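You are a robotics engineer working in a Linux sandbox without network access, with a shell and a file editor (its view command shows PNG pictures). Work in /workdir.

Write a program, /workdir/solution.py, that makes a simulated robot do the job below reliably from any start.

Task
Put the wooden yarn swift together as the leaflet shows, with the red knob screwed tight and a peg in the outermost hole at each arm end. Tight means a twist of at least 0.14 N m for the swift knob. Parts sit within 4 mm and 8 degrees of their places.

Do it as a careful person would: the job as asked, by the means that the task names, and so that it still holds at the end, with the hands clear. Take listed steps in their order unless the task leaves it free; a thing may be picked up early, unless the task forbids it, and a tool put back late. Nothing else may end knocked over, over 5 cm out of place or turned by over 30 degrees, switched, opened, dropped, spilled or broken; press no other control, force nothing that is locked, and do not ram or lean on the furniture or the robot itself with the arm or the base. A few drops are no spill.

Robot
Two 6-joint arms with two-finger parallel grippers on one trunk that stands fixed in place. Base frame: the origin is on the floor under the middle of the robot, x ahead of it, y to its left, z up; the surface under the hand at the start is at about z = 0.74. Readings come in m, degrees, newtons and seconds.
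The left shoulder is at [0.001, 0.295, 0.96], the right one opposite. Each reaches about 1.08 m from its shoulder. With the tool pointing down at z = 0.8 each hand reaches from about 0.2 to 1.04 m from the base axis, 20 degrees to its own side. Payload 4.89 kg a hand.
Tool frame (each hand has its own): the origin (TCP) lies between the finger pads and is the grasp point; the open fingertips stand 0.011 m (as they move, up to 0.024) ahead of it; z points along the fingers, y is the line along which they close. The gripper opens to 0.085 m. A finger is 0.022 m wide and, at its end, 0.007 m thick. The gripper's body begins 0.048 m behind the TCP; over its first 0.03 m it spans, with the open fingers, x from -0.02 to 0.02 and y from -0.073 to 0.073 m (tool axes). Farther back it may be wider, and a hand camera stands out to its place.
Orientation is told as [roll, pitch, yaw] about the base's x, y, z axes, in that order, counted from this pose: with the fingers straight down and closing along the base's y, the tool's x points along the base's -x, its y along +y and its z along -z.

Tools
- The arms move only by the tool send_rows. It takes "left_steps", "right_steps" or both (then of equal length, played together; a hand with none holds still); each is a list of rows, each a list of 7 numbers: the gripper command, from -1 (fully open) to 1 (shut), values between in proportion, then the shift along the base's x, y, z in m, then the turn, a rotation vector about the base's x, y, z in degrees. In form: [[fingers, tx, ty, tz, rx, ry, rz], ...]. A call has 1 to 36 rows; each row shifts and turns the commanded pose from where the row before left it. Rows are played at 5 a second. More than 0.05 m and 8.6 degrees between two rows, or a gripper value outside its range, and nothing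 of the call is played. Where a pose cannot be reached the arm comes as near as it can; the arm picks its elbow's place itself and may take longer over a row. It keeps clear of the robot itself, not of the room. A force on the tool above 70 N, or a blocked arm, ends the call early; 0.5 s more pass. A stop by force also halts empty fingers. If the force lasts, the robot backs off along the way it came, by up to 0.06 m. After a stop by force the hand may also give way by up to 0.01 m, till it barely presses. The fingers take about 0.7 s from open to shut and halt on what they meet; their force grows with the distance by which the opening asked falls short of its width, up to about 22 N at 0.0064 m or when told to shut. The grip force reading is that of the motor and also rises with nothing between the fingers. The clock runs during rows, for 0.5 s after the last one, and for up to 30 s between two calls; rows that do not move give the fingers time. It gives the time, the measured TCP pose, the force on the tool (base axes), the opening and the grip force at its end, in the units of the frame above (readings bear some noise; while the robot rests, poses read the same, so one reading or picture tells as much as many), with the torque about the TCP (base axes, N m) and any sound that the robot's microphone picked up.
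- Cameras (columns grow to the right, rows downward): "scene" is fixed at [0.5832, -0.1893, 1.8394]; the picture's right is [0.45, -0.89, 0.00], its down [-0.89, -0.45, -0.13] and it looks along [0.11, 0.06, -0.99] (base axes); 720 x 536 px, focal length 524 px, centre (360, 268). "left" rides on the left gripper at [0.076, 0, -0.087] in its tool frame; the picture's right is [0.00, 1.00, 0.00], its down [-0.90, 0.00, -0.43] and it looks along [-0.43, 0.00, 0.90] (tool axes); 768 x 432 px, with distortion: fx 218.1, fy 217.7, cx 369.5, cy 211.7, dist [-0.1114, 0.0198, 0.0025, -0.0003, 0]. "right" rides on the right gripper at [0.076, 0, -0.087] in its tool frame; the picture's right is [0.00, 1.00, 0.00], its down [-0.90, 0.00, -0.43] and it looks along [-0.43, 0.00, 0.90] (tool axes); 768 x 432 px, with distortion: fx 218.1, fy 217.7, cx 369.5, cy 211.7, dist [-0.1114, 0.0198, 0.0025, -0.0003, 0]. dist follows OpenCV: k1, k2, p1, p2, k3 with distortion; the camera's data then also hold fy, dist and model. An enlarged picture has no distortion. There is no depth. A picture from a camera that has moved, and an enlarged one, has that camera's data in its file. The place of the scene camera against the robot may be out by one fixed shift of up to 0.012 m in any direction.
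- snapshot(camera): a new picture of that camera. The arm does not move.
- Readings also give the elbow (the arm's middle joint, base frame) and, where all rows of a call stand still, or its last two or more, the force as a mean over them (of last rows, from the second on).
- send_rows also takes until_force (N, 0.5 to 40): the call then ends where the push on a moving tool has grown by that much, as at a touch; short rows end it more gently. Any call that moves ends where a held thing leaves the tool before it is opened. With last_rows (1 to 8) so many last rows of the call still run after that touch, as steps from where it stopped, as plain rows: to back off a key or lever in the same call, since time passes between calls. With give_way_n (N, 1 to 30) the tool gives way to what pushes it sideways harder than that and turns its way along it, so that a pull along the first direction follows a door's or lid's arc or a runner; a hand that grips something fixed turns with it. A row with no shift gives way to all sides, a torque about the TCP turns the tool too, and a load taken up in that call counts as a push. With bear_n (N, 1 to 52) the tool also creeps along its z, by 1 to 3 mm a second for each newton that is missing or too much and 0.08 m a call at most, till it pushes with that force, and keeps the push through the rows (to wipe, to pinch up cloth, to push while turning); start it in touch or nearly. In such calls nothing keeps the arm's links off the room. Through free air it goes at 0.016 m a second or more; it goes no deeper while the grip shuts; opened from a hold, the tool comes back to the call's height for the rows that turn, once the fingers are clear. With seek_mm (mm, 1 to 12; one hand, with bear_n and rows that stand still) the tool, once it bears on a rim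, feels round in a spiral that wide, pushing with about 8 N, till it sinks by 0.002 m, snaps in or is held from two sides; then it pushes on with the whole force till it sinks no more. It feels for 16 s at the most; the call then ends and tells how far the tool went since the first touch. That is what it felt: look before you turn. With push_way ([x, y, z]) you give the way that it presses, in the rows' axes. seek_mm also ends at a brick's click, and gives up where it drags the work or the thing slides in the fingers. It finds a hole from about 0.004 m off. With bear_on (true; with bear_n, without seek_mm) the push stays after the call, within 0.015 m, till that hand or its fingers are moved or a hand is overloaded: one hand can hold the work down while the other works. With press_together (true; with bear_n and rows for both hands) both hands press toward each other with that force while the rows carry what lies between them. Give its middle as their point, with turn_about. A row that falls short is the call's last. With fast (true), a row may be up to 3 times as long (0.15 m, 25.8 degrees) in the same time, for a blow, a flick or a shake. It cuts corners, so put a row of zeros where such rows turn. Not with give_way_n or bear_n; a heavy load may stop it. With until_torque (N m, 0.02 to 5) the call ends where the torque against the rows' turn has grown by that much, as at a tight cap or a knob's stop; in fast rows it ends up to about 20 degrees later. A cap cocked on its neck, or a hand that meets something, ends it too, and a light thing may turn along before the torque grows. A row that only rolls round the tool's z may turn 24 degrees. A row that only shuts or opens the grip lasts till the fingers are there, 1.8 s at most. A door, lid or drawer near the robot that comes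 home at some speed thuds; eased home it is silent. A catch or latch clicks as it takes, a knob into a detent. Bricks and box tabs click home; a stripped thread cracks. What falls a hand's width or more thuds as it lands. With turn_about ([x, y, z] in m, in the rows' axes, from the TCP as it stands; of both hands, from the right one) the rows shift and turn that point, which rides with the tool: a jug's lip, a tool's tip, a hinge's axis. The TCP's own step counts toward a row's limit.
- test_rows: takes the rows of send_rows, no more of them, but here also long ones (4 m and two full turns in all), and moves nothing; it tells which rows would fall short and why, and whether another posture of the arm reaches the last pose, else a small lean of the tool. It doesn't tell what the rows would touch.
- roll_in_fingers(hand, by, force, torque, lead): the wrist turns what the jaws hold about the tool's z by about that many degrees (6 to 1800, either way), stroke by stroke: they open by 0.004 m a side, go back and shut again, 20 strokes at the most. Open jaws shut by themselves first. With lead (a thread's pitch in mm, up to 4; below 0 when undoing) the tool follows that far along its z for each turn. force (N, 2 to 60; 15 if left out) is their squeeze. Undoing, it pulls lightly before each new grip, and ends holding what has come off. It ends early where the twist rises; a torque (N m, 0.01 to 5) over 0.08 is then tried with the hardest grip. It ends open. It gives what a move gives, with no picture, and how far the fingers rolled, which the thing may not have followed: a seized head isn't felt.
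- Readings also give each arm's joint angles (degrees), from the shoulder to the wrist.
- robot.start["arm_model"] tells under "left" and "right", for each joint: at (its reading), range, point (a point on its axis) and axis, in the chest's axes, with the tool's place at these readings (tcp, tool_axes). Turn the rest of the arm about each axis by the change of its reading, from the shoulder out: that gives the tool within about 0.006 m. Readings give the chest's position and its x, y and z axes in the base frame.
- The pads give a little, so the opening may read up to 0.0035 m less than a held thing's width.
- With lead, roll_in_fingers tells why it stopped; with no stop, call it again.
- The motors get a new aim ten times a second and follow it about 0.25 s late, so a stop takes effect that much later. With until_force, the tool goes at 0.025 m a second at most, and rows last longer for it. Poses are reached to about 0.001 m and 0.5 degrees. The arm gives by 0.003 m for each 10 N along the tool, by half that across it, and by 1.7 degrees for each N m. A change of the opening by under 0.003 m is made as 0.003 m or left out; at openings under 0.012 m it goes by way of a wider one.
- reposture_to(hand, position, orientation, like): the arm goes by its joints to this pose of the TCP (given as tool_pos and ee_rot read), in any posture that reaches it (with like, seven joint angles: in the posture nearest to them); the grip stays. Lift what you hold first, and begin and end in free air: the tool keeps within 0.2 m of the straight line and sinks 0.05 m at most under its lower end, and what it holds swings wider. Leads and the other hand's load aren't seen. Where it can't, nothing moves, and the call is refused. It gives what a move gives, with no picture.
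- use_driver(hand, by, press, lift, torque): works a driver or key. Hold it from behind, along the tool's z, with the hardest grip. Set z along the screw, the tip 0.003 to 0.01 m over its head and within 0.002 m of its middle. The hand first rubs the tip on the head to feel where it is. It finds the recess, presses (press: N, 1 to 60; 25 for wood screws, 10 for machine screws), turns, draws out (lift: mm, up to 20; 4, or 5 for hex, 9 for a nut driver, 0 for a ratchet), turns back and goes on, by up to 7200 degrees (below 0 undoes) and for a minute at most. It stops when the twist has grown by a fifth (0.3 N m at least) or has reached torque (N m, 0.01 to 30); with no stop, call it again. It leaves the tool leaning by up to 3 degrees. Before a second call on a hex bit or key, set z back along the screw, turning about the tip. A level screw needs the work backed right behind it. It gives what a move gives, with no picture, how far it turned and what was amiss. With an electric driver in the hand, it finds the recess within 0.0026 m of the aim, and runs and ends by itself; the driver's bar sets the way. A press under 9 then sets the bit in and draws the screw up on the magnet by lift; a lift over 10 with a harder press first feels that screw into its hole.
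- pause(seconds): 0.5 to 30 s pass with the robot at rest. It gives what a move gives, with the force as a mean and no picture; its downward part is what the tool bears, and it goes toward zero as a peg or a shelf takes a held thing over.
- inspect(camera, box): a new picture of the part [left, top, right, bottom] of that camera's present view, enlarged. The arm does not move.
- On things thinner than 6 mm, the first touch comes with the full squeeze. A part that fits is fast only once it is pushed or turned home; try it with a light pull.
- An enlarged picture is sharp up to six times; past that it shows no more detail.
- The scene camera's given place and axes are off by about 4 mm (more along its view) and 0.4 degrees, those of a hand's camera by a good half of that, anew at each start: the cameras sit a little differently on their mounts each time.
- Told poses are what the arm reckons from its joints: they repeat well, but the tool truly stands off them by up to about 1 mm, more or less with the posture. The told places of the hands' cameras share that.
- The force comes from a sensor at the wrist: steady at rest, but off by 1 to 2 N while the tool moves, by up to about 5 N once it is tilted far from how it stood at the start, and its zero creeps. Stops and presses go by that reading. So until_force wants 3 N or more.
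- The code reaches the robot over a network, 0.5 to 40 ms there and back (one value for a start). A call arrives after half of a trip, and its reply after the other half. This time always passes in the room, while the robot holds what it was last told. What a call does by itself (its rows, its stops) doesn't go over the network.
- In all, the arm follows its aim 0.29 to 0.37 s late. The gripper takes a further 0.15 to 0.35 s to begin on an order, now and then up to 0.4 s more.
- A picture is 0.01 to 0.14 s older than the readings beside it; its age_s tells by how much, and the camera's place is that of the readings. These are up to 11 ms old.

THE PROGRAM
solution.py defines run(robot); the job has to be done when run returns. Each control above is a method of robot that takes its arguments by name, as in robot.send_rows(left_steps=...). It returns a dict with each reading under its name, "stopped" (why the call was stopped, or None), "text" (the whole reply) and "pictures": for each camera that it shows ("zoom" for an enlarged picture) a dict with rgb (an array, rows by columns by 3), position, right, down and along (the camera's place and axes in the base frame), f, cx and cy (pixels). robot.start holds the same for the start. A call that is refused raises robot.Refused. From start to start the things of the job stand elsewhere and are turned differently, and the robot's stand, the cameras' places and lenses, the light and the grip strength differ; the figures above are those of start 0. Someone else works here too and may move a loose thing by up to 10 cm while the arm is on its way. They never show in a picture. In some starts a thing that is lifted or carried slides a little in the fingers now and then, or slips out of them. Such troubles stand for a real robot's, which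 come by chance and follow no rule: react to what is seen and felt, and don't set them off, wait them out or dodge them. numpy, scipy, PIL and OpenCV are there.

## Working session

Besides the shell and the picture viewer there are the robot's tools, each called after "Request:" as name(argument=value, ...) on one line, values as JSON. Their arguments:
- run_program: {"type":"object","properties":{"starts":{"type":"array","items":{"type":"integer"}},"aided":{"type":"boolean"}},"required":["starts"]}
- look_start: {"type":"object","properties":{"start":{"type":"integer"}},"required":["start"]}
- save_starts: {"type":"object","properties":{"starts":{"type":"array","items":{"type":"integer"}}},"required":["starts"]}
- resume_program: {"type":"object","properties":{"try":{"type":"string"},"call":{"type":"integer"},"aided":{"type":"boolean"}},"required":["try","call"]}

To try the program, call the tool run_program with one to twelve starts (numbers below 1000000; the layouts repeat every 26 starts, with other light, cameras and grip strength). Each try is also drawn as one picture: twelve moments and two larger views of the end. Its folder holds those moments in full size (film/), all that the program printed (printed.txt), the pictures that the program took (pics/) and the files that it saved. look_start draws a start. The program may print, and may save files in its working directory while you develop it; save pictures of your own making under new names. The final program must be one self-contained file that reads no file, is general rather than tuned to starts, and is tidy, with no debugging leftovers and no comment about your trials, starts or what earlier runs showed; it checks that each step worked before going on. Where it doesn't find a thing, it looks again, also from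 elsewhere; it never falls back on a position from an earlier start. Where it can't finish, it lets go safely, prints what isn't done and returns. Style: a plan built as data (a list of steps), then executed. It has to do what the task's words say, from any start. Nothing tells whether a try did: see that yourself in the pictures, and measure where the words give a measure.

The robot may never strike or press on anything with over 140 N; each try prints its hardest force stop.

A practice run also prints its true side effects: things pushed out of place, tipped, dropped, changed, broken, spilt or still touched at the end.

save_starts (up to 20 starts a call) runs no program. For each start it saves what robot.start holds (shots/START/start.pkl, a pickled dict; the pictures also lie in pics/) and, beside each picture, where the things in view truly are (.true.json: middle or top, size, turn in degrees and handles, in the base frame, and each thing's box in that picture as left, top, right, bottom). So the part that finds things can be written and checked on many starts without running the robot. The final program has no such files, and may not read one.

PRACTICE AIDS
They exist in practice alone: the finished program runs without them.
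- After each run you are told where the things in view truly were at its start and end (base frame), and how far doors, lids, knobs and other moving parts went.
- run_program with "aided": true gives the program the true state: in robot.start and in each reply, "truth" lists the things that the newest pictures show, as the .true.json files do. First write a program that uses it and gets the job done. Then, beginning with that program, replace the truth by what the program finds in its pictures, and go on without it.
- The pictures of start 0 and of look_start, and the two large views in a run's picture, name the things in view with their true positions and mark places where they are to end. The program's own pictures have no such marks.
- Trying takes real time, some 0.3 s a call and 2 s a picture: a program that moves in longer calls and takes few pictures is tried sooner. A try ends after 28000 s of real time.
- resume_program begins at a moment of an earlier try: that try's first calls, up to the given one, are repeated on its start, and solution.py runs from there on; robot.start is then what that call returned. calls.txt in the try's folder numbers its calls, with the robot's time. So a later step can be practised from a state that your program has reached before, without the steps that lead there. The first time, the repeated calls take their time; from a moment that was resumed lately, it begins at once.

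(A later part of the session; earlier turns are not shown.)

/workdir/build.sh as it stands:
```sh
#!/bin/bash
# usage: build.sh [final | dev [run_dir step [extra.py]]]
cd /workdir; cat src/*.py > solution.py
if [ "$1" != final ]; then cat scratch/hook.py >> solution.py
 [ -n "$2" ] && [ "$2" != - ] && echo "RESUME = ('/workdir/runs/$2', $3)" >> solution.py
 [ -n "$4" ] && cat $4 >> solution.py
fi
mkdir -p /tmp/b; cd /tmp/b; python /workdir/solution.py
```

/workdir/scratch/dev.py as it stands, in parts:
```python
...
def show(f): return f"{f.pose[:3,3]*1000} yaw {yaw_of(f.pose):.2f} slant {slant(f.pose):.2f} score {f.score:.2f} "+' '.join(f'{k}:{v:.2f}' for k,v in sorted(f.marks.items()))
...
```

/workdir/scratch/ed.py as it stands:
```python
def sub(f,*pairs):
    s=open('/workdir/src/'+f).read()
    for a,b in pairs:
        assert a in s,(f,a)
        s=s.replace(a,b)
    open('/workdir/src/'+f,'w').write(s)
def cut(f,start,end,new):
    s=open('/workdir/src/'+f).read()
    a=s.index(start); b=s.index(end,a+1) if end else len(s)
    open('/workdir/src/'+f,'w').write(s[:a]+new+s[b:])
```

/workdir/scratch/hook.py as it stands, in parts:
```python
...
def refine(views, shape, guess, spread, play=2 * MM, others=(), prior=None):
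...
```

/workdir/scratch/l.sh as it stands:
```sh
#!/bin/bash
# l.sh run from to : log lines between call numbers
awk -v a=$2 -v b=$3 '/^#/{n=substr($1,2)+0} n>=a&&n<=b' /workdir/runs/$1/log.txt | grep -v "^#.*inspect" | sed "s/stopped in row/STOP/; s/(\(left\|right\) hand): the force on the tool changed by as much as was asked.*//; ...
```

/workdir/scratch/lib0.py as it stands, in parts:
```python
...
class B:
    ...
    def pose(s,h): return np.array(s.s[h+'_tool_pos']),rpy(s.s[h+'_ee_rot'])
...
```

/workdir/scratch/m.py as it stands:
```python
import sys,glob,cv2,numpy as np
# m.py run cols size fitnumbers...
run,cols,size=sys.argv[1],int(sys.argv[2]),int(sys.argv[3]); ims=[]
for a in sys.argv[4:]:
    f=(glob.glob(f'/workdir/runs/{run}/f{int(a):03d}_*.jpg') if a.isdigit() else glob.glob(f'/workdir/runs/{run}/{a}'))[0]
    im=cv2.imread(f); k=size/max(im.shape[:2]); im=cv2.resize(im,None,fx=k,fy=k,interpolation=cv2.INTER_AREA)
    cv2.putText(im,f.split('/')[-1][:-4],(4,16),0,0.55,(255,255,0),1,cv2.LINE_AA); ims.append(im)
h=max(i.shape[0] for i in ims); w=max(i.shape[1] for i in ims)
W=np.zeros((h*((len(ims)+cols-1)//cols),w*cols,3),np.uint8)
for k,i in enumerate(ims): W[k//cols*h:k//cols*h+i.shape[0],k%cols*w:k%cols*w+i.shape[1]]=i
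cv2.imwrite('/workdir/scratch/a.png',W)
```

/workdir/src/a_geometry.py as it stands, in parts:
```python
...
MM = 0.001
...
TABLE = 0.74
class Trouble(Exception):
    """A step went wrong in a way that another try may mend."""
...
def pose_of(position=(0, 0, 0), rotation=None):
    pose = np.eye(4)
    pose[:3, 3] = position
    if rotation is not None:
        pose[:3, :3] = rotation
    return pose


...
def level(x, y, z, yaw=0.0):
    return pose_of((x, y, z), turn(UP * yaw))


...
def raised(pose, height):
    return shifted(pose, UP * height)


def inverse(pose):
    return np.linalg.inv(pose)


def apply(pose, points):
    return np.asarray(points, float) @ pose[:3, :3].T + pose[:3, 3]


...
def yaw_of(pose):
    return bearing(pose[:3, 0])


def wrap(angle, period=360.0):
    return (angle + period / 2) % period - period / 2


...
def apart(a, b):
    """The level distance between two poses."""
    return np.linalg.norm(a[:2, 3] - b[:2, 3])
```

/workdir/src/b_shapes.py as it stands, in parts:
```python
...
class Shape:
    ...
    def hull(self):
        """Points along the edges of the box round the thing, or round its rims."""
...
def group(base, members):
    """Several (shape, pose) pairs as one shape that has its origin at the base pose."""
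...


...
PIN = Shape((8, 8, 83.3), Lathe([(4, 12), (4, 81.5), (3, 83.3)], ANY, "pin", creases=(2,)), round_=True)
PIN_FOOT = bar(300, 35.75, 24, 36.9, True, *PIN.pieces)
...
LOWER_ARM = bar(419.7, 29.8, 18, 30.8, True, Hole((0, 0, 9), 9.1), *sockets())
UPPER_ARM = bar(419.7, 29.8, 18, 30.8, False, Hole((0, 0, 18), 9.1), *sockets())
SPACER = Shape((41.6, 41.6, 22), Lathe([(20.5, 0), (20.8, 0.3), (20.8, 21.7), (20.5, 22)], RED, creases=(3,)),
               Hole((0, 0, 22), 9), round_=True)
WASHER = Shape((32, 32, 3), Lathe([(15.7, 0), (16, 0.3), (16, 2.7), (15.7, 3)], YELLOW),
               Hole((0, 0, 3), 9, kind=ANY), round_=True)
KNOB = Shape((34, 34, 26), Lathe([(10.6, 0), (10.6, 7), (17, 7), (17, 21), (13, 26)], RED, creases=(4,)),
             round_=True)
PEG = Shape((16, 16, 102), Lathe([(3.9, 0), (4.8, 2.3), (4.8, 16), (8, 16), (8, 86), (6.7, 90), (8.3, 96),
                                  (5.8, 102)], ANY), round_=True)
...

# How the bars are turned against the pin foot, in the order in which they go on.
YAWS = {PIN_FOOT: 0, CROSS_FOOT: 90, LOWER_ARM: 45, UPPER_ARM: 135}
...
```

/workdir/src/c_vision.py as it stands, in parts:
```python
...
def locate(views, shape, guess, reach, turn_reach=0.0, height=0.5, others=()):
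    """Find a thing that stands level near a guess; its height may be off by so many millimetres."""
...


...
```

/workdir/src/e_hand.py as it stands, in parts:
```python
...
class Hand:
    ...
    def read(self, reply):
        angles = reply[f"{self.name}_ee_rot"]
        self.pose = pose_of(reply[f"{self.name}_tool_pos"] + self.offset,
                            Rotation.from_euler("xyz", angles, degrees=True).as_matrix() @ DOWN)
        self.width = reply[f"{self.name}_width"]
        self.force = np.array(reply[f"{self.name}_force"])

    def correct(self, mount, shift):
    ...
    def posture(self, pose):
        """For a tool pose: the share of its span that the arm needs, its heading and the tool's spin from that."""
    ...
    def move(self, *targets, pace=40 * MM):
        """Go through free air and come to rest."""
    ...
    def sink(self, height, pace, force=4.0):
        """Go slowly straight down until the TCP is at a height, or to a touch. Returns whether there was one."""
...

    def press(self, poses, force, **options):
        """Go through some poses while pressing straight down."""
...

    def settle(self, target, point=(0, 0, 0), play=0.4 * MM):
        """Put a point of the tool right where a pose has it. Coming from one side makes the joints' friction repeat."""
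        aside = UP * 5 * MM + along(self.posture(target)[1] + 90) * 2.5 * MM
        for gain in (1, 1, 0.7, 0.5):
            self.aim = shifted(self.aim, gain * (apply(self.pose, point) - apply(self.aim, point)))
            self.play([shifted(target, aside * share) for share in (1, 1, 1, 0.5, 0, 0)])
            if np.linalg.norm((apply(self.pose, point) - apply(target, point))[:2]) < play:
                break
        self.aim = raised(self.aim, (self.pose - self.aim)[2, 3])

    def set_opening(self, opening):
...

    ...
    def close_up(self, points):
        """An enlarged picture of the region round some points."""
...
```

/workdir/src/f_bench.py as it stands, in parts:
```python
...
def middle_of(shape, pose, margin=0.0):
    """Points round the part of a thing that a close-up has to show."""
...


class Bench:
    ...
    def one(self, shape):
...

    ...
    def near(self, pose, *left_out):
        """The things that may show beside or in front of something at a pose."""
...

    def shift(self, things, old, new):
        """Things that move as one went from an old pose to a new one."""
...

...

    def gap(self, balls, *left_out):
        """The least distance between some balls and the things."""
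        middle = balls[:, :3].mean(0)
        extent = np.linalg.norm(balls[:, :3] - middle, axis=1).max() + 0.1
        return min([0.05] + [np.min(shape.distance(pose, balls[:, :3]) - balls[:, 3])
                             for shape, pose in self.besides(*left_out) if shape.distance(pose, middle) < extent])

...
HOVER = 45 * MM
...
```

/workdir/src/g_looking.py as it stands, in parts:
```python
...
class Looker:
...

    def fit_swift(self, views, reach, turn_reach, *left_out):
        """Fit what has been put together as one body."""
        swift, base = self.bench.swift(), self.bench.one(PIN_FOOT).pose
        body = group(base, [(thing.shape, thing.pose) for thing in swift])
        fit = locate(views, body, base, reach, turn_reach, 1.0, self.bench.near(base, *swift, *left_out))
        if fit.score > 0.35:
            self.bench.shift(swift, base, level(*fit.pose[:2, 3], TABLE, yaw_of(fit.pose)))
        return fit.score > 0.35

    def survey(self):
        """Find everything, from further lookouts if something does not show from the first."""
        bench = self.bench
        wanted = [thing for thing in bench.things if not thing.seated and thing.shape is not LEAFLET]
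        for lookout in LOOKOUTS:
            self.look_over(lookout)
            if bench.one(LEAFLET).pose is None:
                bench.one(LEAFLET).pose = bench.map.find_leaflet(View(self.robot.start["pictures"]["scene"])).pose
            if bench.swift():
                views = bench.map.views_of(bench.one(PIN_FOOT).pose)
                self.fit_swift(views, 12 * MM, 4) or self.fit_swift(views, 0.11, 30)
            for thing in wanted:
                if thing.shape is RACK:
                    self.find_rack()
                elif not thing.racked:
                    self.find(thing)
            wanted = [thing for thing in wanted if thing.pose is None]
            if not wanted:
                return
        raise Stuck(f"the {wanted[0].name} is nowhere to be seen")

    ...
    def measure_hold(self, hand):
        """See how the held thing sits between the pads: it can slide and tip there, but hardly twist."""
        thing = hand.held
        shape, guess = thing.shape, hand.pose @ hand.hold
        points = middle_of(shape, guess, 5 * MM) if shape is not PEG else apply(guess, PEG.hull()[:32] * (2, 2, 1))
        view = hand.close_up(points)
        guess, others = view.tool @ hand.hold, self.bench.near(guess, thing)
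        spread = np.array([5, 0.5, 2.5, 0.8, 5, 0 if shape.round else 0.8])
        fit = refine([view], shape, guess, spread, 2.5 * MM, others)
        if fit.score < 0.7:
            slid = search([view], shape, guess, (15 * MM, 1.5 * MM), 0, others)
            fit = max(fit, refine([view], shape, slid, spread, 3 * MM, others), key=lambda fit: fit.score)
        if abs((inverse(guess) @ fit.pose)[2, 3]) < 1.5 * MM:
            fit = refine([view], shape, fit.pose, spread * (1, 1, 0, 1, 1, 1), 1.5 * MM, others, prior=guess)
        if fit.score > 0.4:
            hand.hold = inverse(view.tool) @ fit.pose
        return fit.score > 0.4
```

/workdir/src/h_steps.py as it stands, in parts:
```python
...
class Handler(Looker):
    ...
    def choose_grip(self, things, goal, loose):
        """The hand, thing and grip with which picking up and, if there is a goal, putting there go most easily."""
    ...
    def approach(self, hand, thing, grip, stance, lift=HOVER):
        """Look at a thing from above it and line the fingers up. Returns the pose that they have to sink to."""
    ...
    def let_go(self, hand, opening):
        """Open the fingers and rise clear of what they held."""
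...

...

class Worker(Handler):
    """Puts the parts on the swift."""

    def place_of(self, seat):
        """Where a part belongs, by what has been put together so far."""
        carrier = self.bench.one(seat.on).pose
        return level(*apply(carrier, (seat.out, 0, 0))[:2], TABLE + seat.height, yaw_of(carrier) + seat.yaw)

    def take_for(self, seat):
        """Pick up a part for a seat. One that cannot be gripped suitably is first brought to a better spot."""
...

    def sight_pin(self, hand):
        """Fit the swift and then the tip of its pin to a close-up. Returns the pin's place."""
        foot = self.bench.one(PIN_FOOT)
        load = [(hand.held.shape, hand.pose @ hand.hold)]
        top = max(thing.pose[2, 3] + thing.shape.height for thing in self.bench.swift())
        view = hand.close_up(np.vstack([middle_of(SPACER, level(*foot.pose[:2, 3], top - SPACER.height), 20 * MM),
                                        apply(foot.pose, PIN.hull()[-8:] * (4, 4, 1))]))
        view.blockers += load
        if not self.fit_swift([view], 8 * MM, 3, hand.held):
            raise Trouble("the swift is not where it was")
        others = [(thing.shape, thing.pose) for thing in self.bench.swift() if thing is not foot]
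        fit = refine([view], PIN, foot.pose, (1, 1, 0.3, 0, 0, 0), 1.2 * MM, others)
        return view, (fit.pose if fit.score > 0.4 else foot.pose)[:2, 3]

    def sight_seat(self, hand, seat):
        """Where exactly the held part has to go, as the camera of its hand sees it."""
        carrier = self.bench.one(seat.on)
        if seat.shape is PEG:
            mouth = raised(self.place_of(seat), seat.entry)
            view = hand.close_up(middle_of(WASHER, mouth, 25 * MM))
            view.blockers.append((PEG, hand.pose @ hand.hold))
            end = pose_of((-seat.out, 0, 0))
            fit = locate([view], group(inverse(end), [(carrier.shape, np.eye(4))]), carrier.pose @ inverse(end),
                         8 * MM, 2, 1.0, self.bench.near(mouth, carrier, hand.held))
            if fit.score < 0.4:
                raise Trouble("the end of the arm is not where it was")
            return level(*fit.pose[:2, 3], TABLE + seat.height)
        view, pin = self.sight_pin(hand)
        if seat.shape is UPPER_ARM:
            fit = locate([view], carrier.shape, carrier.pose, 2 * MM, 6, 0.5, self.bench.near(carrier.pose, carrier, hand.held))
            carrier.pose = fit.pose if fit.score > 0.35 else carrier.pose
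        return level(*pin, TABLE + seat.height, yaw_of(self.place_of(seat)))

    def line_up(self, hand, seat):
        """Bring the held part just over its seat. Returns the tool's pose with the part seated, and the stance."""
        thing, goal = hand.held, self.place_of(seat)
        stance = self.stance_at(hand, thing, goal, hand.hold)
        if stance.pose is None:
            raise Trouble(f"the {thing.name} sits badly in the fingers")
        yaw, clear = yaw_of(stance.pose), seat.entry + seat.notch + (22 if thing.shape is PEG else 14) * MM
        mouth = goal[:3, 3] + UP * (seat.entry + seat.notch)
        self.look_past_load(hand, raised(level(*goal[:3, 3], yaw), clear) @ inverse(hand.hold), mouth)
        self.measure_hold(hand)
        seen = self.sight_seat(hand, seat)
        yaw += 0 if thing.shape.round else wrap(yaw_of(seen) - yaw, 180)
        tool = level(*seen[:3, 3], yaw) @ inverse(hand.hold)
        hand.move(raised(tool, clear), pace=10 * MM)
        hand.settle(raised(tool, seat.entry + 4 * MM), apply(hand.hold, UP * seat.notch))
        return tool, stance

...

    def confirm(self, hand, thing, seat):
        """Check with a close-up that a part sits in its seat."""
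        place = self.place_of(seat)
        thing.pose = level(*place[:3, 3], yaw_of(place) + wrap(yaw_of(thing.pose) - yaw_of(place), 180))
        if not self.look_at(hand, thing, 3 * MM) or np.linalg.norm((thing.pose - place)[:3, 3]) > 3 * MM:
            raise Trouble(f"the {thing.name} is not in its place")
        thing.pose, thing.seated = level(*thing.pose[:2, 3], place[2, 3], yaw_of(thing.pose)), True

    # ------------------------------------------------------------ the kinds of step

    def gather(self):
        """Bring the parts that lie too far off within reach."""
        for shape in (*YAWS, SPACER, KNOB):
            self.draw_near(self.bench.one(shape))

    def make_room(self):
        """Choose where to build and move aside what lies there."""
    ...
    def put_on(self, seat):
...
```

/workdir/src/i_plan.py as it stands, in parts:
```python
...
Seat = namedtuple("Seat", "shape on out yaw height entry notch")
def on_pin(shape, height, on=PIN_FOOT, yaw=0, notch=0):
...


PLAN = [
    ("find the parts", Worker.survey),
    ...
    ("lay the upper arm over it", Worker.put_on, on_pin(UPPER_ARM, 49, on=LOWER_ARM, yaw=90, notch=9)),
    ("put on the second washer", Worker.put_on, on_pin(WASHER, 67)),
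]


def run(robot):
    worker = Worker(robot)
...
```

Request:
resume_program(try="runs/029_start4", call=239)

```text
start 4: the program ran to its end; ended at 652 s after 25 calls; force stops 0; side effects: none; picture: runs/030_start4/film.png
truly, at the start (base frame, m): 
truly, at the end (base frame, m): swift foot with axle middle [0.754, -0.102, 0.781], turned 111.0 degrees; swift cross foot middle [0.754, -0.102, 0.752], turned 22.0 degrees; swift hub middle [0.755, -0.102, 0.775], turned -134.0 degrees; swift arm middle [0.755, -0.102, 0.798], turned -27.0 degrees; swift arm middle [0.755, -0.102, 0.798], turned 63.0 degrees; yarn peg middle [0.814, -0.418, 0.797], turned -100.0 degrees; yarn peg middle [0.805, -0.467, 0.797], turned -100.0 degrees; yarn peg middle [0.796, -0.516, 0.797], turned -100.0 degrees; yarn peg middle [0.787, -0.565, 0.797], turned -100.0 degrees; brass washer middle [0.754, -0.102, 0.808], turned -82.0 degrees; swift knob middle [0.754, -0.102, 0.824], turned 94.0 degrees; swift leaflet middle [1.149, -0.16, 0.873], turned -90.0 degrees; peg block middle [0.768, -0.486, 0.751], turned -100.0 degrees
== end 11 (call 217, t 0, real 0)
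{'stopped': 'the twist at the wrist rose to the torque asked for', 't': 624.3, 'fingers rolled': 593.0, 'strokes': 6, 'pictures': {}}
```

```bash
cd /workdir && scratch/l.sh 030_start4 217 260 420 | grep -v "^left\|^right\|^ *$"
```

```text
#218 t624.3 roll l 0r d {'hand': 'left', 'by': 1080, 'force': 15, 'torque': 0.07, 'lead': 1.25} -> [754.1 -102.8 845.1] [-0.5, -1.4, -19.8] w50.0 F[-0.1, -0.1, -0.2] T[-0.01, 0.0, -0.01] the twist at the wrist rose to the torque asked for e42.2
 TEXT fingers rolled: 593.0 | strokes: 6 | stopped: the twist at the wrist rose to the torque asked for
{'stopped': 'the twist at the wrist rose to the torque asked for', 't': 624.3, 'fingers rolled': 593.0, 'strokes': 6, 'pictures': {}}
#219 snapshot left 
#220 t626.8 l 9r d[0. 0. 0.] -> [754.2 -102.6 845. ] [-0.1, 0.0, 32.1] w50.0 F[-0.4, -0.2, -0.1] T[0.0, -0.07, -0.01] e39.6
 TEXT 
#221 t628.3 l 1r d[0. 0. 0.] -> [754.3 -102.8 845.2] [-0.1, 0.0, 32.1] w33.7 F[0.3, -1.3, 0.3] T[0.05, -0.05, 0.0] e39.6
#222 t629.9 l 5r d[0. 0. 0.] -> [754.3 -102.8 845.2] [-0.1, 0.0, 28.6] w33.7 F[-0.2, -0.6, 0.2] T[0.06, -0.04, 0.18] e39.6
#223 snapshot left 
#224 t631.6 l 5r d[0. 0. 0.] -> [754.4 -102.8 845.2] [-0.1, 0.0, 24.6] w33.7 F[-0.1, 0.2, 0.0] T[-0.05, -0.03, 0.19] e39.6
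#225 snapshot left 
#226 t633.3 l 5r d[0. 0. 0.] -> [754.4 -102.8 845.2] [-0.1, 0.0, 20.5] w33.7 F[-0.4, -0.5, -0.2] T[0.04, -0.07, 0.2] e39.6
#227 snapshot left 
#228 t635.0 l 5r d[0. 0. 0.] -> [754.3 -102.6 845.2] [-0.1, 0.0, 16.7] w33.7 F[-0.7, -0.1, 0.3] T[0.0, -0.08, 0.3] e39.6
#229 snapshot left 
#230 t636.7 l 5r d[0. 0. 0.] -> [754.3 -102.5 845.2] [-0.1, 0.0, 12.5] w33.7 F[-0.5, 0.0, 0.1] T[0.0, -0.09, 0.2] e39.6
#231 snapshot left 
#232 t639.4 l 10r d[0. 0. 0.] {'bear_n': 6, 'push_way': [0, 0, -1]} -> [754.5 -102.6 844.8] [0.1, 0.1, 8.8] w34.0 F[-1.4, 0.7, 5.5] T[0.03, -0.1, 0.33] e39.2
#233 snapshot left 
#234 t642.1 l 10r d[0. 0. 0.] {'bear_n': 6, 'push_way': [0, 0, -1]} -> [754.8 -102.4 844.1] [-0.1, -0.2, 4.5] w34.0 F[-1.8, 0.7, 5.3] T[0.05, -0.04, 0.24] e39.8
#235 snapshot left 
#236 t644.8 l 10r d[0. 0. 0.] {'bear_n': 12, 'push_way': [0, 0, -1]} -> [754.7 -102.5 843.2] [0.0, -0.4, 0.5] w34.0 F[-3.2, 1.7, 11.7] T[0.05, 0.03, 0.08] e39.9
#237 snapshot left 
#238 t647.5 l 10r d[0. 0. 0.] {'bear_n': 12, 'push_way': [0, 0, -1]} -> [754.7 -102.7 841.9] [0.0, -0.4, -3.9] w33.7 F[0.3, 1.5, 9.7] T[0.08, -0.01, 0.01] e40.0
#239 snapshot left 
#240 t650.1 l 10r d[0. 0. 0.] {'bear_n': 12, 'push_way': [0, 0, -1]} -> [754.6 -102.7 840.8] [0.0, -0.4, -7.7] w33.1 F[-1.0, 0.6, 11.3] T[-0.03, -0.05, -0.04] e40.1
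#241 snapshot left 
#242 t651.9 l 1r d[0. 0. 0.] -> [754.6 -102.7 840.8] [0.0, -0.4, -7.8] w50.0 F[-0.4, 0.3, 0.5] T[-0.06, -0.05, -0.01] e40.2
```

```bash
cd /workdir && cat > /tmp/e.py <<'EOF'
exec(open('/workdir/scratch/ed.py').read())
sub('e_hand.py', ('''        self.force = np.array(reply[f"{self.name}_force"])
''', '''        self.twist = reply[f"{self.name}_torque"][2]
'''), ('''    def settle(self''', '''    def roll(self, angle):
        """Turn what stands between the fingers, stroke by stroke. Returns whether it began to resist."""
        reply = self.robot.roll_in_fingers(hand=self.name, by=angle, force=15, torque=0.07, lead=PITCH / MM)
        self.read(reply)
        self.aim, self.opening = self.pose, self.width
        return reply["stopped"] is not None

    def swing(self, axis, angle, step):
        """Poses that turn the tool clockwise about an upright line through a point."""
        centre = pose_of(axis)
        return [centre @ level(0, 0, 0, -yaw) @ inverse(centre) @ self.aim for yaw in np.arange(0, angle + step / 2, step)]

    def settle(self'''))
sub('b_shapes.py', ("# How the bars are turned", "PITCH = 1.25 * MM\n\n# How the bars are turned"))
cut('g_looking.py', "    def fit_swift(", "    def survey(", '''    def fit_body(self, views, things, reach, turn_reach, *left_out):
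        """Fit some parts of the swift as one body. Returns whether they show."""
        base = self.bench.one(PIN_FOOT).pose
        body = group(base, [(thing.shape, thing.pose) for thing in things])
        fit = locate(views, body, base, reach, turn_reach, 1.0, self.bench.near(base, *things, *left_out))
        if fit.score > 0.35:
            self.bench.shift(things, base, level(*fit.pose[:2, 3], TABLE, yaw_of(fit.pose)))
        return fit.score > 0.35

    def fit_swift(self, views, reach, turn_reach, *left_out):
        """Fit what has been put together; its arms can turn against its feet."""
        swift, rotor = self.bench.swift(), self.bench.rotor()
        found = self.fit_body(views, swift, reach, turn_reach, *left_out)
        if found and rotor:
            for things in (rotor, [thing for thing in swift if thing not in rotor]):
                self.fit_body(views, things, MM, turn_reach + 8, *left_out)
        return found

''')
sub('f_bench.py', ('''    def gap(self, balls''', '''    def rotor(self):
        """The arms and what stands on them."""
        return [thing for thing in self.swift() if thing.pose[2, 3] > TABLE + 48 * MM]

    def gap(self, balls'''))
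sub('h_steps.py', ('''        view, pin = self.sight_pin(hand)
        if seat.shape is UPPER_ARM:
            fit = locate([view], carrier.shape, carrier.pose, 2 * MM, 6, 0.5, self.bench.near(carrier.pose, carrier, hand.held))
            carrier.pose = fit.pose if fit.score > 0.35 else carrier.pose
        return level(*pin, TABLE + seat.height, yaw_of(self.place_of(seat)))
''', '''        return level(*self.sight_pin(hand), TABLE + seat.height, yaw_of(self.place_of(seat)))
'''), ("return view, (fit.pose if fit.score > 0.4 else foot.pose)[:2, 3]", "return (fit.pose if fit.score > 0.4 else foot.pose)[:2, 3]"))
s=open('/workdir/src/h_steps.py').read()
s+='''
    def start_knob(self, seat):
        """Set the knob on the pin and give it half a turn under a light push, so that its thread takes."""
        hand = self.take_for(seat)
        knob = hand.held
        tool, stance = self.line_up(hand, seat)
        hand.sink(tool[2, 3], 1.2 * MM)
        if (hand.pose - tool)[2, 3] > seat.entry - 2.5 * MM:
            hand.press([hand.aim] * 3, 4, seek_mm=4)
        if not 4 * MM < (hand.pose - tool)[2, 3] < seat.entry - 2.5 * MM:
            raise Trouble("the knob does not go on the pin")
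        angle = min(180, hand.posture(hand.aim)[2] + 160)
        hand.press(hand.swing((hand.pose @ hand.hold)[:3, 3], angle, 8), 3)
        self.let_go(hand, stance.opening)
        knob.seated = True

    def wrench(self, hand):
        """Grip the knob hard and turn it on by small steps. Returns the greatest twist that was felt."""
        slack, twists = hand.twist, []
        hand.set_opening(0.0)
        while len(twists) < 8 and sum(twist > TIGHT * 1.3 for twist in twists) < 2:
            hand.press([hand.aim] * 2 + hand.swing(hand.aim[:3, 3], 4, 1), 2.5)
            twists.append(hand.twist - slack)
        hand.set_opening(50 * MM)
        return sorted(twists)[-2]

    def tighten(self, seat):
        """Run the knob down its thread, twist it tight and check that it has come all the way down."""
        knob = self.bench.one(KNOB)
        hand, _, grip, stance = self.choose_grip([knob], None, loose=False)
        tool = self.approach(hand, knob, grip, stance)
        hand.sink(tool[2, 3], 3.5 * MM, 5)
        for _ in range(6):
            resists = hand.roll(1080)
            hand.move(raised(tool, (hand.pose - tool)[2, 3]))
            if resists and self.wrench(hand) > TIGHT * 1.1:
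                hand.move(raised(tool, HOVER), pace=10 * MM)
                return self.confirm(hand, knob, seat)
        raise Trouble("the knob does not get tight")

    def put_peg(self, seats):
        """Fill the free hole that is farthest off, so that no peg stands in the way of a later one."""
        pegs = [thing.pose for thing in self.bench.swift() if thing.shape is PEG]
        free = [seat for seat in seats if all(apart(self.place_of(seat), peg) > 0.05 for peg in pegs)]
        self.put_on(max(free, key=lambda seat: self.place_of(seat)[0, 3]))
'''
open('/workdir/src/h_steps.py','w').write(s)
sub('h_steps.py', ("class Worker(Handler):", "TIGHT = 0.14\n\n\nclass Worker(Handler):"))
sub('i_plan.py', ('''on_pin(WASHER, 67)),
''', '''on_pin(WASHER, 67)),
    ("set the knob on the pin", Worker.start_knob, on_pin(KNOB, 70.5)),
    ("screw the knob tight", Worker.tighten, on_pin(KNOB, 70.5)),
    *((f"put in the {nth} peg", Worker.put_peg, OUTER_HOLES) for nth in ("first", "second", "third", "fourth")),
'''), ("PLAN = [", '''OUTER_HOLES = [Seat(PEG, arm, out * MM, 0, 51 * MM, 16 * MM, 0.0) for arm in (LOWER_ARM, UPPER_ARM) for out in (190, -190)]

PLAN = ['''))
EOF
python /tmp/e.py; ./build.sh dev 027_start4 11
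```

```text
(no output)
```

Request:
resume_program(try="runs/027_start4", call=217)

```text
start 4: the program ran to its end; ended at 649 s after 37 calls; force stops 0; side effects: none; picture: runs/031_start4/film.png
truly, at the start (base frame, m): 
truly, at the end (base frame, m): swift foot with axle middle [0.754, -0.102, 0.781], turned 112.0 degrees; swift cross foot middle [0.754, -0.102, 0.752], turned 23.0 degrees; swift hub middle [0.754, -0.102, 0.775], turned -133.0 degrees; swift arm middle [0.754, -0.102, 0.798], turned -23.0 degrees; swift arm middle [0.754, -0.102, 0.798], turned 67.0 degrees; yarn peg middle [0.814, -0.418, 0.797], turned -100.0 degrees; yarn peg middle [0.805, -0.467, 0.797], turned -100.0 degrees; yarn peg middle [0.796, -0.516, 0.797], turned -100.0 degrees; yarn peg middle [0.787, -0.565, 0.797], turned -100.0 degrees; brass washer middle [0.754, -0.102, 0.808], turned -77.0 degrees; swift knob middle [0.754, -0.102, 0.824], turned 102.0 degrees; swift leaflet middle [1.149, -0.16, 0.873], turned -90.0 degrees; peg block middle [0.768, -0.486, 0.751], turned -100.0 degrees
== 11 set the knob on the pin (call 217, t 0, real 0)
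== 12 screw the knob tight (call 233, t 458.3, real 64)
Traceback (most recent call last):
  File "solution.py", line 1798, in run
    action(w, *details)
    ~~~~~~^^^^^^^^^^^^^
  File "solution.py", line 1651, in tighten
    return self.confirm(hand, knob, seat)
           ~~~~~~~~~~~~^^^^^^^^^^^^^^^^^^
  File "solution.py", line 1583, in confirm
    raise Trouble(f"the {thing.name} is not in its place")
<run_path>.Trouble: the knob is not in its place
```

```bash
cd /workdir && scratch/l.sh 031_start4 225 260 260 | grep -v "^left\|^right\|^ *$\| 6r d"; python scratch/m.py 031_start4 3 500 $(ls runs/031_start4/f0*.jpg | tail -3 | sed 's/.*\/f0*\([0-9]*\)_.*/\1/')
```

```text
#225 t441.5 l 17r d[-21.8 -272.3 82.7] -> [813.7 -81.4 868.2] [0.1, 0.1, -27.2] w34.0 F[-0.7, 0.3, -0.6] T[-0.05, -0.08, -0.02] e15.1
 fit2 KNOB #226 [813.8 -80.7 837.7] yaw -27.2 sl 0.3 d[-0. 0.3 0.2] score 0.90 body:0.90
 fit3 KNOB #226 [813.9 -80.8 837.5] yaw -27.2 sl 0.2 d[0.1 -0.1 -0.2] score 0.90 body:0.90
 HOLD True [0.1 0.3 29.6] [-0. 0. -0.]
 fit4 GROUP #227 [754.8 -103. 740.3] yaw -67.3 sl 0.0 d[-0.4 -0. 0.3] score 0.76 body:0.91 end:0.62 hole:0.40 lip:0.71 pin:0.89 side:0.77 sockets:1.00
 fit5 GROUP #227 [754.7 -103.5 740. ] yaw -67.4 sl 0.0 d[-0.4 -0.6 -0. ] score 0.82 body:1.00 hole:0.69 lip:0.85 side:0.69 sockets:0.89
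 fit6 GROUP #227 [754.8 -103.1 739.6] yaw -67.2 sl 0.0 d[0. -0.1 -0.4] score 0.81 end:0.56 pin:0.90 side:0.98
 fit7 PIN #227 [754.7 -102.8 740. ] yaw -67.2 sl 0.0 d[-0.1 0.3 0. ] score 0.91 pin:0.91
#228 t445.5 l 9r d[-59.5 -21.8 0. ] -> [754.4 -103. 868.3] [0.1, 0.1, -27.2] w34.0 F[-0.4, -0.1, -0.9] T[0.02, -0.06, -0.01] e37.3
#230 t450.1 l 14r d[0. 0. -16.7] uf4.0 -> [755.3 -103.2 849.3] [0.1, 0.1, -27.2] w34.0 F[-0.4, 0.3, 0.7] T[-0.06, -0.03, 0.0] STOP 11 
#231 t455.0 l 21r d[-0. 0.6 -0. ] {'bear_n': 3, 'push_way': [0, 0, -1]} -> [754.4 -102.9 848.7] [0.0, 0.2, 172.6] w34.0 F[-0.7, 0.5, 3.0] T[-0.05, -0.08, 0.02] e39.5
#232 t456.2 l 1r d[0. 0. 0.] -> [754.3 -102.6 847.7] [0.0, 0.2, 172.6] w48.1 F[-0.3, 0.0, 0.3] T[-0.01, -0.04, -0.02] e39.6
#233 t458.3 l 7r d[0. 0. 45.] -> [754.5 -102.7 893.1] [0.0, 0.2, 172.6] w48.1 F[-0.4, -0.1, -0.5] T[0.01, -0.07, -0.03] e35.7
== 12 screw the knob tight (call 233, t 458.3, real 64)
 GRIP 0.1s ('right', 'knob', 'cost', 0.0, (0.1), 'open', 48, '[754.4 -103.2 847.1] yaw -167.4 sl 0.2')
#234 t464.7 l 28r d[-255.3 622.6 156.9] -> [500.2 518. 1048.8] [-0.4, -0.2, -0.3] w48.1 F[-0.5, -0.4, -0.5] T[0.05, -0.08, -0.02] e110.3
#235 t465.9 l 3r d[-0.2 2. 2.4] -> [500.4 520.5 1051.3] [0.3, 0.1, 0.2] w48.1 F[-0.6, -0.4, 0.2] T[0.06, -0.09, -0.03] e109.9
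#236 t470.8 r 19r d[254.4 576.8 -157.9] -> [753.5 -101.8 891.2] [0.3, -0.4, 12.5] w64.8 F[0.2, -0.3, 0.2] T[0.04, 0.03, 0.01] e69.5
 fit8 KNOB #237 [753.2 -100.5 818.4] yaw 172.6 sl 0.2 d[-0.7 -0.4 0.5] score 0.97 body:0.97
#240 t477.3 r 10r d[0. 0. -34.4] uf5 -> [753. -100.2 848.2] [0.6, -0.1, 12.5] w48.8 F[0.2, -0.1, 0.5] T[0.0, 0.03, 0.01] e71.5
#241 t538.3 roll r 0r d {'hand': 'right', 'by': 1080, 'force': 15, 'torque': 0.07, 'lead': 1.25} -> [752.2 -100. 845.3] [-0.3, 0.1, -137.1] w49.1 F[0.2, -0.2, -0.1] T[0.03, 0.03, -0.01] e71.5
 TEXT fingers rolled: 870.0 | strokes: 6
#242 t543.2 r 21r d[1. -0.5 0. ] -> [754. -100.2 845.8] [0.2, 0.1, 12.7] w49.1 F[0.0, -0.3, 0.1] T[0.04, 0.01, 0.0] e71.1
#243 t614.0 roll r 0r d {'hand': 'right', 'by': 1080, 'force': 15, 'torque': 0.07, 'lead': 1.25} -> [752.8 -99.4 842.5] [0.8, 0.4, -137.2] w49.1 F[-0.1, -0.5, 0.3] T[0.06, -0.02, 0.01] e72.2
 TEXT fingers rolled: 1050.0 | strokes: 7
#244 t618.8 r 21r d[0.4 -1.1 0. ] -> [752.8 -101.1 842.7] [-0.2, -0.3, 12.4] w49.1 F[0.1, -0.4, 0.4] T[0.07, 0.03, 0.0] e72.0
#245 t634.7 roll r 0r d {'hand': 'right', 'by': 1080, 'force': 15, 'torque': 0.07, 'lead': 1.25} -> [753.4 -100.8 842.5] [-0.6, -0.1, 12.3] w49.1 F[-0.1, 0.0, 0.3] T[-0.01, -0.01, 0.0] the twist at the wrist rose to the torque asked for e71.4
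 TEXT fingers rolled: 39.0 | strokes: 2 | stopped: the twist at the wrist rose to the torque asked for
#246 t635.9 r 3r d[-0.2 0.3 0. ] -> [753.3 -100.7 842.5] [0.1, 0.0, 12.8] w49.1 F[0.1, -0.6, 0.2] T[0.08, 0.02, 0.0] e71.5
#247 t638.0 r 1r d[0. 0. 0.] -> [753.3 -100.8 842.6] [0.1, 0.0, 12.8] w32.8 F[0.3, -0.1, 0.4] T[0.03, 0.03, 0.0] e71.5
#248 t640.0 r 7r d[0. 0. 0.] {'bear_n': 2.5, 'push_way': [0, 0, -1]} -> [753.3 -100.8 842.6] [0.1, 0.0, 9.0] w32.8 F[0.0, -0.5, 2.7] T[0.03, 0.04, 0.12] e71.5
#249 t642.1 r 7r d[0. 0. 0.] {'bear_n': 2.5, 'push_way': [0, 0, -1]} -> [753.3 -100.8 842.6] [0.1, 0.0, 5.1] w32.8 F[0.5, -0.5, 0.7] T[0.04, 0.02, 0.16] e71.5
#250 t644.1 r 7r d[0. 0. 0.] {'bear_n': 2.5, 'push_way': [0, 0, -1]} -> [753.3 -100.9 842.6] [0.1, 0.0, 1.0] w32.8 F[0.2, -0.5, 2.9] T[0.02, 0.05, 0.2] e71.5
#251 t646.1 r 7r d[0. 0. 0.] {'bear_n': 2.5, 'push_way': [0, 0, -1]} -> [753.2 -100.8 842.6] [0.1, 0.0, -2.8] w32.8 F[0.5, -0.5, 0.9] T[0.05, 0.04, 0.22] e71.6
#252 t647.4 r 1r d[0. 0. 0.] -> [753.2 -100.8 842.6] [0.1, 0.0, -3.3] w50.0 F[0.2, -0.6, 0.3] T[0.09, 0.04, 0.0] e71.6
#253 t649.4 r 7r d[0. 0. 49.6] -> [753.2 -100.4 891.6] [-0.3, 0.1, 12.7] w50.0 F[0.1, -0.3, -0.1] T[0.04, 0.03, 0.0] e68.7
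 fit9 KNOB #254 [752.6 -100.3 811.4] yaw 12.6 sl 0.0 d[-0.6 0.1 0.9] score 0.96 body:0.96
Traceback (most recent call last):
 File "solution.py", line 1798, in run
 action(w, *details)
 ~~~~~~^^^^^^^^^^^^^
 File "solution.py", line 1651, in tighten
 return self.confirm(hand, knob, seat)
 ~~~~~~~~~~~~^^^^^^^^^^^^^^^^^^
 File "solution.py", line 1583, in confirm
 raise Trouble(f"the {thing.name} is not in its place")
<run_path>.Trouble: the knob is not in its place
```

View /workdir/scratch/a.png

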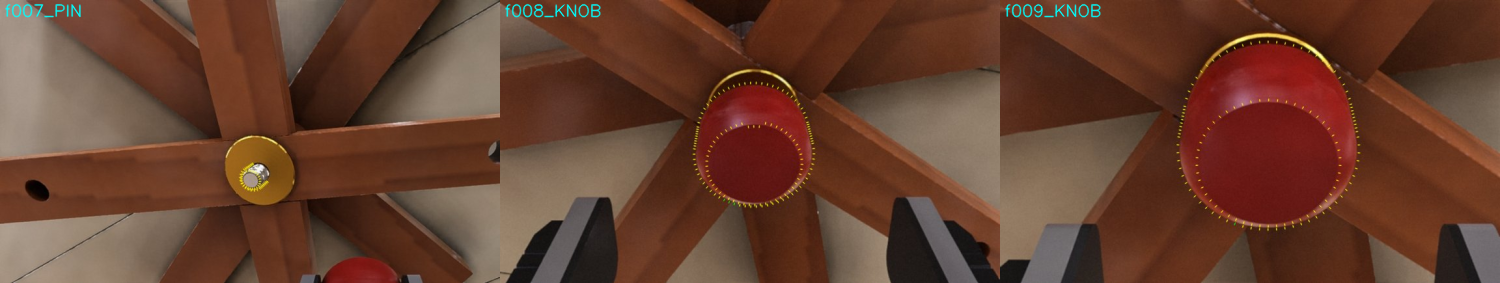

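```bash
cd /workdir && cat > /tmp/e.py <<'EOF'
exec(open('/workdir/scratch/ed.py').read())
cut('h_steps.py', "    def sight_pin(", "    def line_up(", '''    def sight_hole(self, hand, seat):
        """Fit the end of an arm to a close-up. Returns the picture and the place of the hole."""
        arm, mouth = self.bench.one(seat.on), raised(self.place_of(seat), seat.entry)
        view = hand.close_up(middle_of(WASHER, mouth, 30 * MM))
        end = arm.pose @ level(seat.out, 0, 0)
        fit = locate([view], group(end, [(arm.shape, arm.pose)]), end, 14 * MM, 4, 0.5, self.bench.near(mouth, arm))
        if fit.score < 0.4:
            raise Trouble("the end of the arm is not where it was")
        self.bench.shift(self.bench.rotor(), end, level(*fit.pose[:2, 3], end[2, 3], yaw_of(fit.pose)))
        return view, fit.pose[:2, 3]

    def sight_pin(self, hand):
        """Fit the swift and then its pin to a close-up. Returns the picture and the place of the pin."""
        foot = self.bench.one(PIN_FOOT)
        top = max(thing.pose[2, 3] + thing.shape.height for thing in self.bench.swift())
        view = hand.close_up(np.vstack([middle_of(SPACER, level(*foot.pose[:2, 3], top - SPACER.height), 20 * MM),
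                                        apply(foot.pose, PIN.hull()[-8:] * (4, 4, 1))]))
        if not self.fit_swift([view], 8 * MM, 3):
            raise Trouble("the swift is not where it was")
        fit = refine([view], PIN, foot.pose, (1, 1, 0.3, 0, 0, 0), 1.2 * MM, self.bench.near(foot.pose, foot))
        return view, (fit.pose if fit.score > 0.4 else foot.pose)[:2, 3]

    def sight_seat(self, hand, seat):
        """A close-up of a seat, and where exactly a part has to sit by that picture."""
        view, place = self.sight_hole(hand, seat) if seat.out else self.sight_pin(hand)
        return view, level(*place, TABLE + seat.height, yaw_of(self.place_of(seat)))

''')
sub('h_steps.py', ("        seen = self.sight_seat(hand, seat)\n", "        _, seen = self.sight_seat(hand, seat)\n"))
cut('h_steps.py', "    def confirm(", "    # ------------------------------------------------------------ the kinds", '''    def confirm(self, hand, thing, seat):
        """Check with a close-up that a part sits in its seat."""
        thing.pose, thing.seated = raised(thing.pose, TABLE + seat.height - thing.pose[2, 3]), False
        view, place = self.sight_seat(hand, seat)
        place = place @ level(0, 0, 0, 180 * (abs(wrap(yaw_of(thing.pose) - yaw_of(place))) > 90))
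        fit = locate([view], thing.shape, place, 2 * MM, 0 if thing.shape.round else 3, 1.5, self.bench.near(place, thing))
        if fit.score < 0.45 or np.linalg.norm((fit.pose - place)[:3, 3]) > 3 * MM:
            raise Trouble(f"the {thing.name} is not in its place")
        thing.pose, thing.seated = level(*place[:3, 3], yaw_of(fit.pose)), True

''')
sub('g_looking.py', ("turn_reach, *left_out):", "turn_reach):"), ("self.bench.near(base, *things, *left_out)", "self.bench.near(base, *things)"),
  ("reach, turn_reach, *left_out)", "reach, turn_reach)"), ("turn_reach + 8, *left_out)", "turn_reach + 8)"),
  ("            hand.hold = inverse(view.tool) @ fit.pose\n", "            hand.hold = inverse(view.tool) @ fit.pose\n        thing.pose = hand.pose @ hand.hold\n"))
EOF
python /tmp/e.py; ./build.sh dev 031_start4 12
```

```text
(no output)
```

Request:
resume_program(try="runs/031_start4", call=233)

```text
start 4: the program ran to its end; ended at 754 s after 77 calls; force stops 0; side effects: none; picture: runs/032_start4/film.png
truly, at the start (base frame, m): 
truly, at the end (base frame, m): swift foot with axle middle [0.755, -0.102, 0.781], turned 112.0 degrees; swift cross foot middle [0.754, -0.102, 0.752], turned 23.0 degrees; swift hub middle [0.755, -0.102, 0.775], turned -133.0 degrees; swift arm middle [0.754, -0.102, 0.798], turned -22.0 degrees; swift arm middle [0.754, -0.102, 0.798], turned 68.0 degrees; yarn peg middle [0.926, -0.174, 0.854], turned -33.0 degrees; yarn peg middle [0.824, 0.072, 0.855], turned -13.0 degrees; yarn peg middle [0.796, -0.516, 0.797], turned -100.0 degrees; yarn peg middle [0.682, -0.276, 0.853], turned -33.0 degrees; brass washer middle [0.754, -0.102, 0.808], turned -77.0 degrees; swift knob middle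 [0.755, -0.102, 0.824], turned 102.0 degrees; peg block middle [0.768, -0.486, 0.751], turned -100.0 degrees
== 12 screw the knob tight (call 233, t 0, real 0)
== 13 put in the first peg (call 253, t 648.4, real 610)
   LOWER left 1.6 of 16 PEG
== 14 put in the second peg (call 271, t 681.0, real 665)
   LOWER left 0.7 of 16 PEG
== 15 put in the third peg (call 292, t 720.1, real 737)
   LOWER left 0.1 of 16 PEG
Traceback (most recent call last):
  File "solution.py", line 1799, in run
    action(w, *details)
    ~~~~~~^^^^^^^^^^^^^
  File "solution.py", line 1659, in put_peg
    self.put_on(max(free, key=lambda seat: self.place_of(seat)[0, 3]))
    ~~~~~~~~~~~^^^^^^^^^^^^^^^^^^^^^^^^^^^^^^^^^^^^^^^^^^^^^^^^^^^^^^^
  File "solution.py", line 1614, in put_on
    self.confirm(hand, thing, seat)
    ~~~~~~~~~~~~^^^^^^^^^^^^^^^^^^^
  File "solution.py", line 1584, in confirm
    raise Trouble(f"the {thing.name} is not in its place")
<run_path>.Trouble: the peg is not in its place
```

```bash
cd /workdir && scratch/l.sh 032_start4 253 271 220 | grep -v "^left\|^right\|^ *$\| 6r d"; ls runs/032_start4/f0*.jpg | tr '\n' ' '
```

```text
 fit2 GROUP #253 [753.7 -99.6 740. ] yaw -67.2 sl 0.0 d[0.2 0.4 0. ] score 0.65 body:0.50 lip:0.75 side:0.70
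 fit3 GROUP #253 [753.8 -99.4 739.9] yaw -67.2 sl 0.0 d[-0. -0.1 -0.1] score 0.83 body:0.66 lip:0.88 side:0.95
 fit4 GROUP #253 [753.4 -100.1 739.7] yaw -67.7 sl 0.0 d[0.4 -0.2 -0.3] score 0.82 side:0.82
 fit5 PIN #253 [753.4 -100.1 740. ] yaw -67.7 sl 0.0 d[0. 0. 0.] score 0.00 
 fit6 KNOB #253 [753. -100.5 811.7] yaw -67.7 sl 0.0 d[-0.7 -0.1 1.2] score 0.94 body:0.94
== 13 put in the first peg (call 253, t 648.4, real 610)
 GRIP 1.7s ('right', 'peg', 'cost', 0.8, (0.2), 'open', 30, '[813. -414.2 820. ] yaw 119.7 sl 10.0')
#254 t655.0 r 15r d[59.7 -313.9 -27.1] -> [812.6 -414.4 863.6] [-0.1, -9.9, -60.4] w46.1 F[0.0, 0.1, 0.8] T[-0.01, 0.0, 0.01] e78.0
 fit7 PEG #255 [813.1 -415.8 746.6] yaw -10.3 sl 0.0 d[-0.5 0.6 0.6] score 0.98 body:0.98
#258 t661.5 r 10r d[0. 0. -34.4] uf5 -> [813.1 -415.3 820.9] [-0.1, -9.9, -60.3] w30.1 F[0.3, 0.2, 0.8] T[-0.02, 0.03, 0.0] e79.5
#259 t663.1 r 1r d[0. 0. 0.] -> [813.1 -415.3 821. ] [-0.1, -9.9, -60.3] w15.7 F[0.2, 0.1, 1.1] T[-0.02, 0.02, 0.0] e79.5
#261 t668.8 r 15r d[116.4 243.4 54. ] -> [929.3 -172.5 904.3] [0.3, -10.0, 7.3] w15.7 F[-0.1, 0.2, 0.1] T[-0.05, -0.01, -0.02] e38.7
 fit8 PEG #262 [929.9 -171.6 828.7] yaw 7.4 sl 1.4 d[0.2 0.3 -0.6] score 0.95 body:0.95
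 fit9 PEG #262 [929.5 -171.7 829.4] yaw 7.4 sl 1.8 d[-0.4 -0.1 0.6] score 0.92 body:0.92
 HOLD True [13.2 0.2 73.8] [0.1 11.8 -0. ]
 fit10 GROUP #263 [929.4 -172.1 788.9] yaw -22.5 sl 0.0 d[-0.1 0.3 0.1] score 1.00 end:1.00 side:1.00 sockets:1.00
#264 t670.4 r 3r d[-2.1 -0.3 -0. ] -> [927.5 -172.9 904.4] [0.2, -11.9, 7.3] w15.7 F[-0.1, 0.1, 0.4] T[-0.04, -0.01, -0.01] e42.5
#266 t674.4 r 8r d[0. 0. -8.8] uf4.0 -> [927.2 -172.5 877.1] [0.2, -11.9, 7.3] w15.7 F[0.0, 0.3, 0.8] T[-0.07, 0.01, 0.0] e44.6
#267 t675.7 r 3r d[0. 0. -7.] uf4.0 -> [927.7 -172.5 870.9] [0.2, -11.9, 7.3] w15.7 F[0.2, 0.5, 1.8] T[-0.11, -0.02, -0.02] e44.9
 LOWER left 1.6 of 16 PEG
#269 t678.9 r 1r d[0. 0. 0.] -> [927.5 -172.5 866.6] [0.2, -11.9, 7.3] w30.4 F[0.1, 0.8, 1.1] T[-0.13, 0.03, -0.02] e45.2
#270 t681.0 r 7r d[0. 0. 45.] -> [927.2 -172.4 911.7] [0.2, -11.9, 7.3] w30.4 F[0.2, 0.3, -0.2] T[-0.05, 0.02, -0.02] e42.1
 fit11 GROUP #271 [929.6 -171. 788.9] yaw -22.2 sl 0.0 d[-0.3 -0. 0.1] score 0.98 end:1.00 side:1.00 sockets:0.94
 fit12 PEG #271 [932. -170.3 791.2] yaw -22.2 sl 0.0 d[1.2 0. 0.2] score 0.48 body:0.48
== 14 put in the second peg (call 271, t 681.0, real 665)
 GRIP 1.1s ('right', 'peg', 'cost', 0.8, (0.2), 'open', 30, '[804.1 -463.4 820. ] yaw 119.7 sl 10.0')
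runs/032_start4/f001_KNOB.jpg runs/032_start4/f002_GROUP.jpg runs/032_start4/f003_GROUP.jpg runs/032_start4/f004_GROUP.jpg runs/032_start4/f005_PIN.jpg runs/032_start4/f006_KNOB.jpg runs/032_start4/f007_PEG.jpg runs/032_start4/f008_PEG.jpg runs/032_start4/f009_PEG.jpg runs/032_start4/f010_GROUP.jpg runs/032_start4/f011_GROUP.jpg runs/032_start4/f012_PEG.jpg runs/032_start4/f013_PEG.jpg runs/032_start4/f014_PEG.jpg runs/032_start4/f015_PEG.jpg runs/032_start4/f016_GROUP.jpg runs/032_start4/f017_GROUP.jpg runs/032_start4/f018_PEG.jpg runs/032_start4/f019_PEG.jpg runs/032_start4/f020_PEG.jpg runs/032_start4/f021_PEG.jpg runs/032_start4/f022_GROUP.jpg runs/032_start4/f023_GROUP.jpg runs/032_start4/f024_PEG.jpg 
```

```bash
cd /workdir && python scratch/m.py 032_start4 3 520 7 9 10 11 12 24 'film/09*' 'film/10*' 'film/11*'
```

```text
(no output)
```

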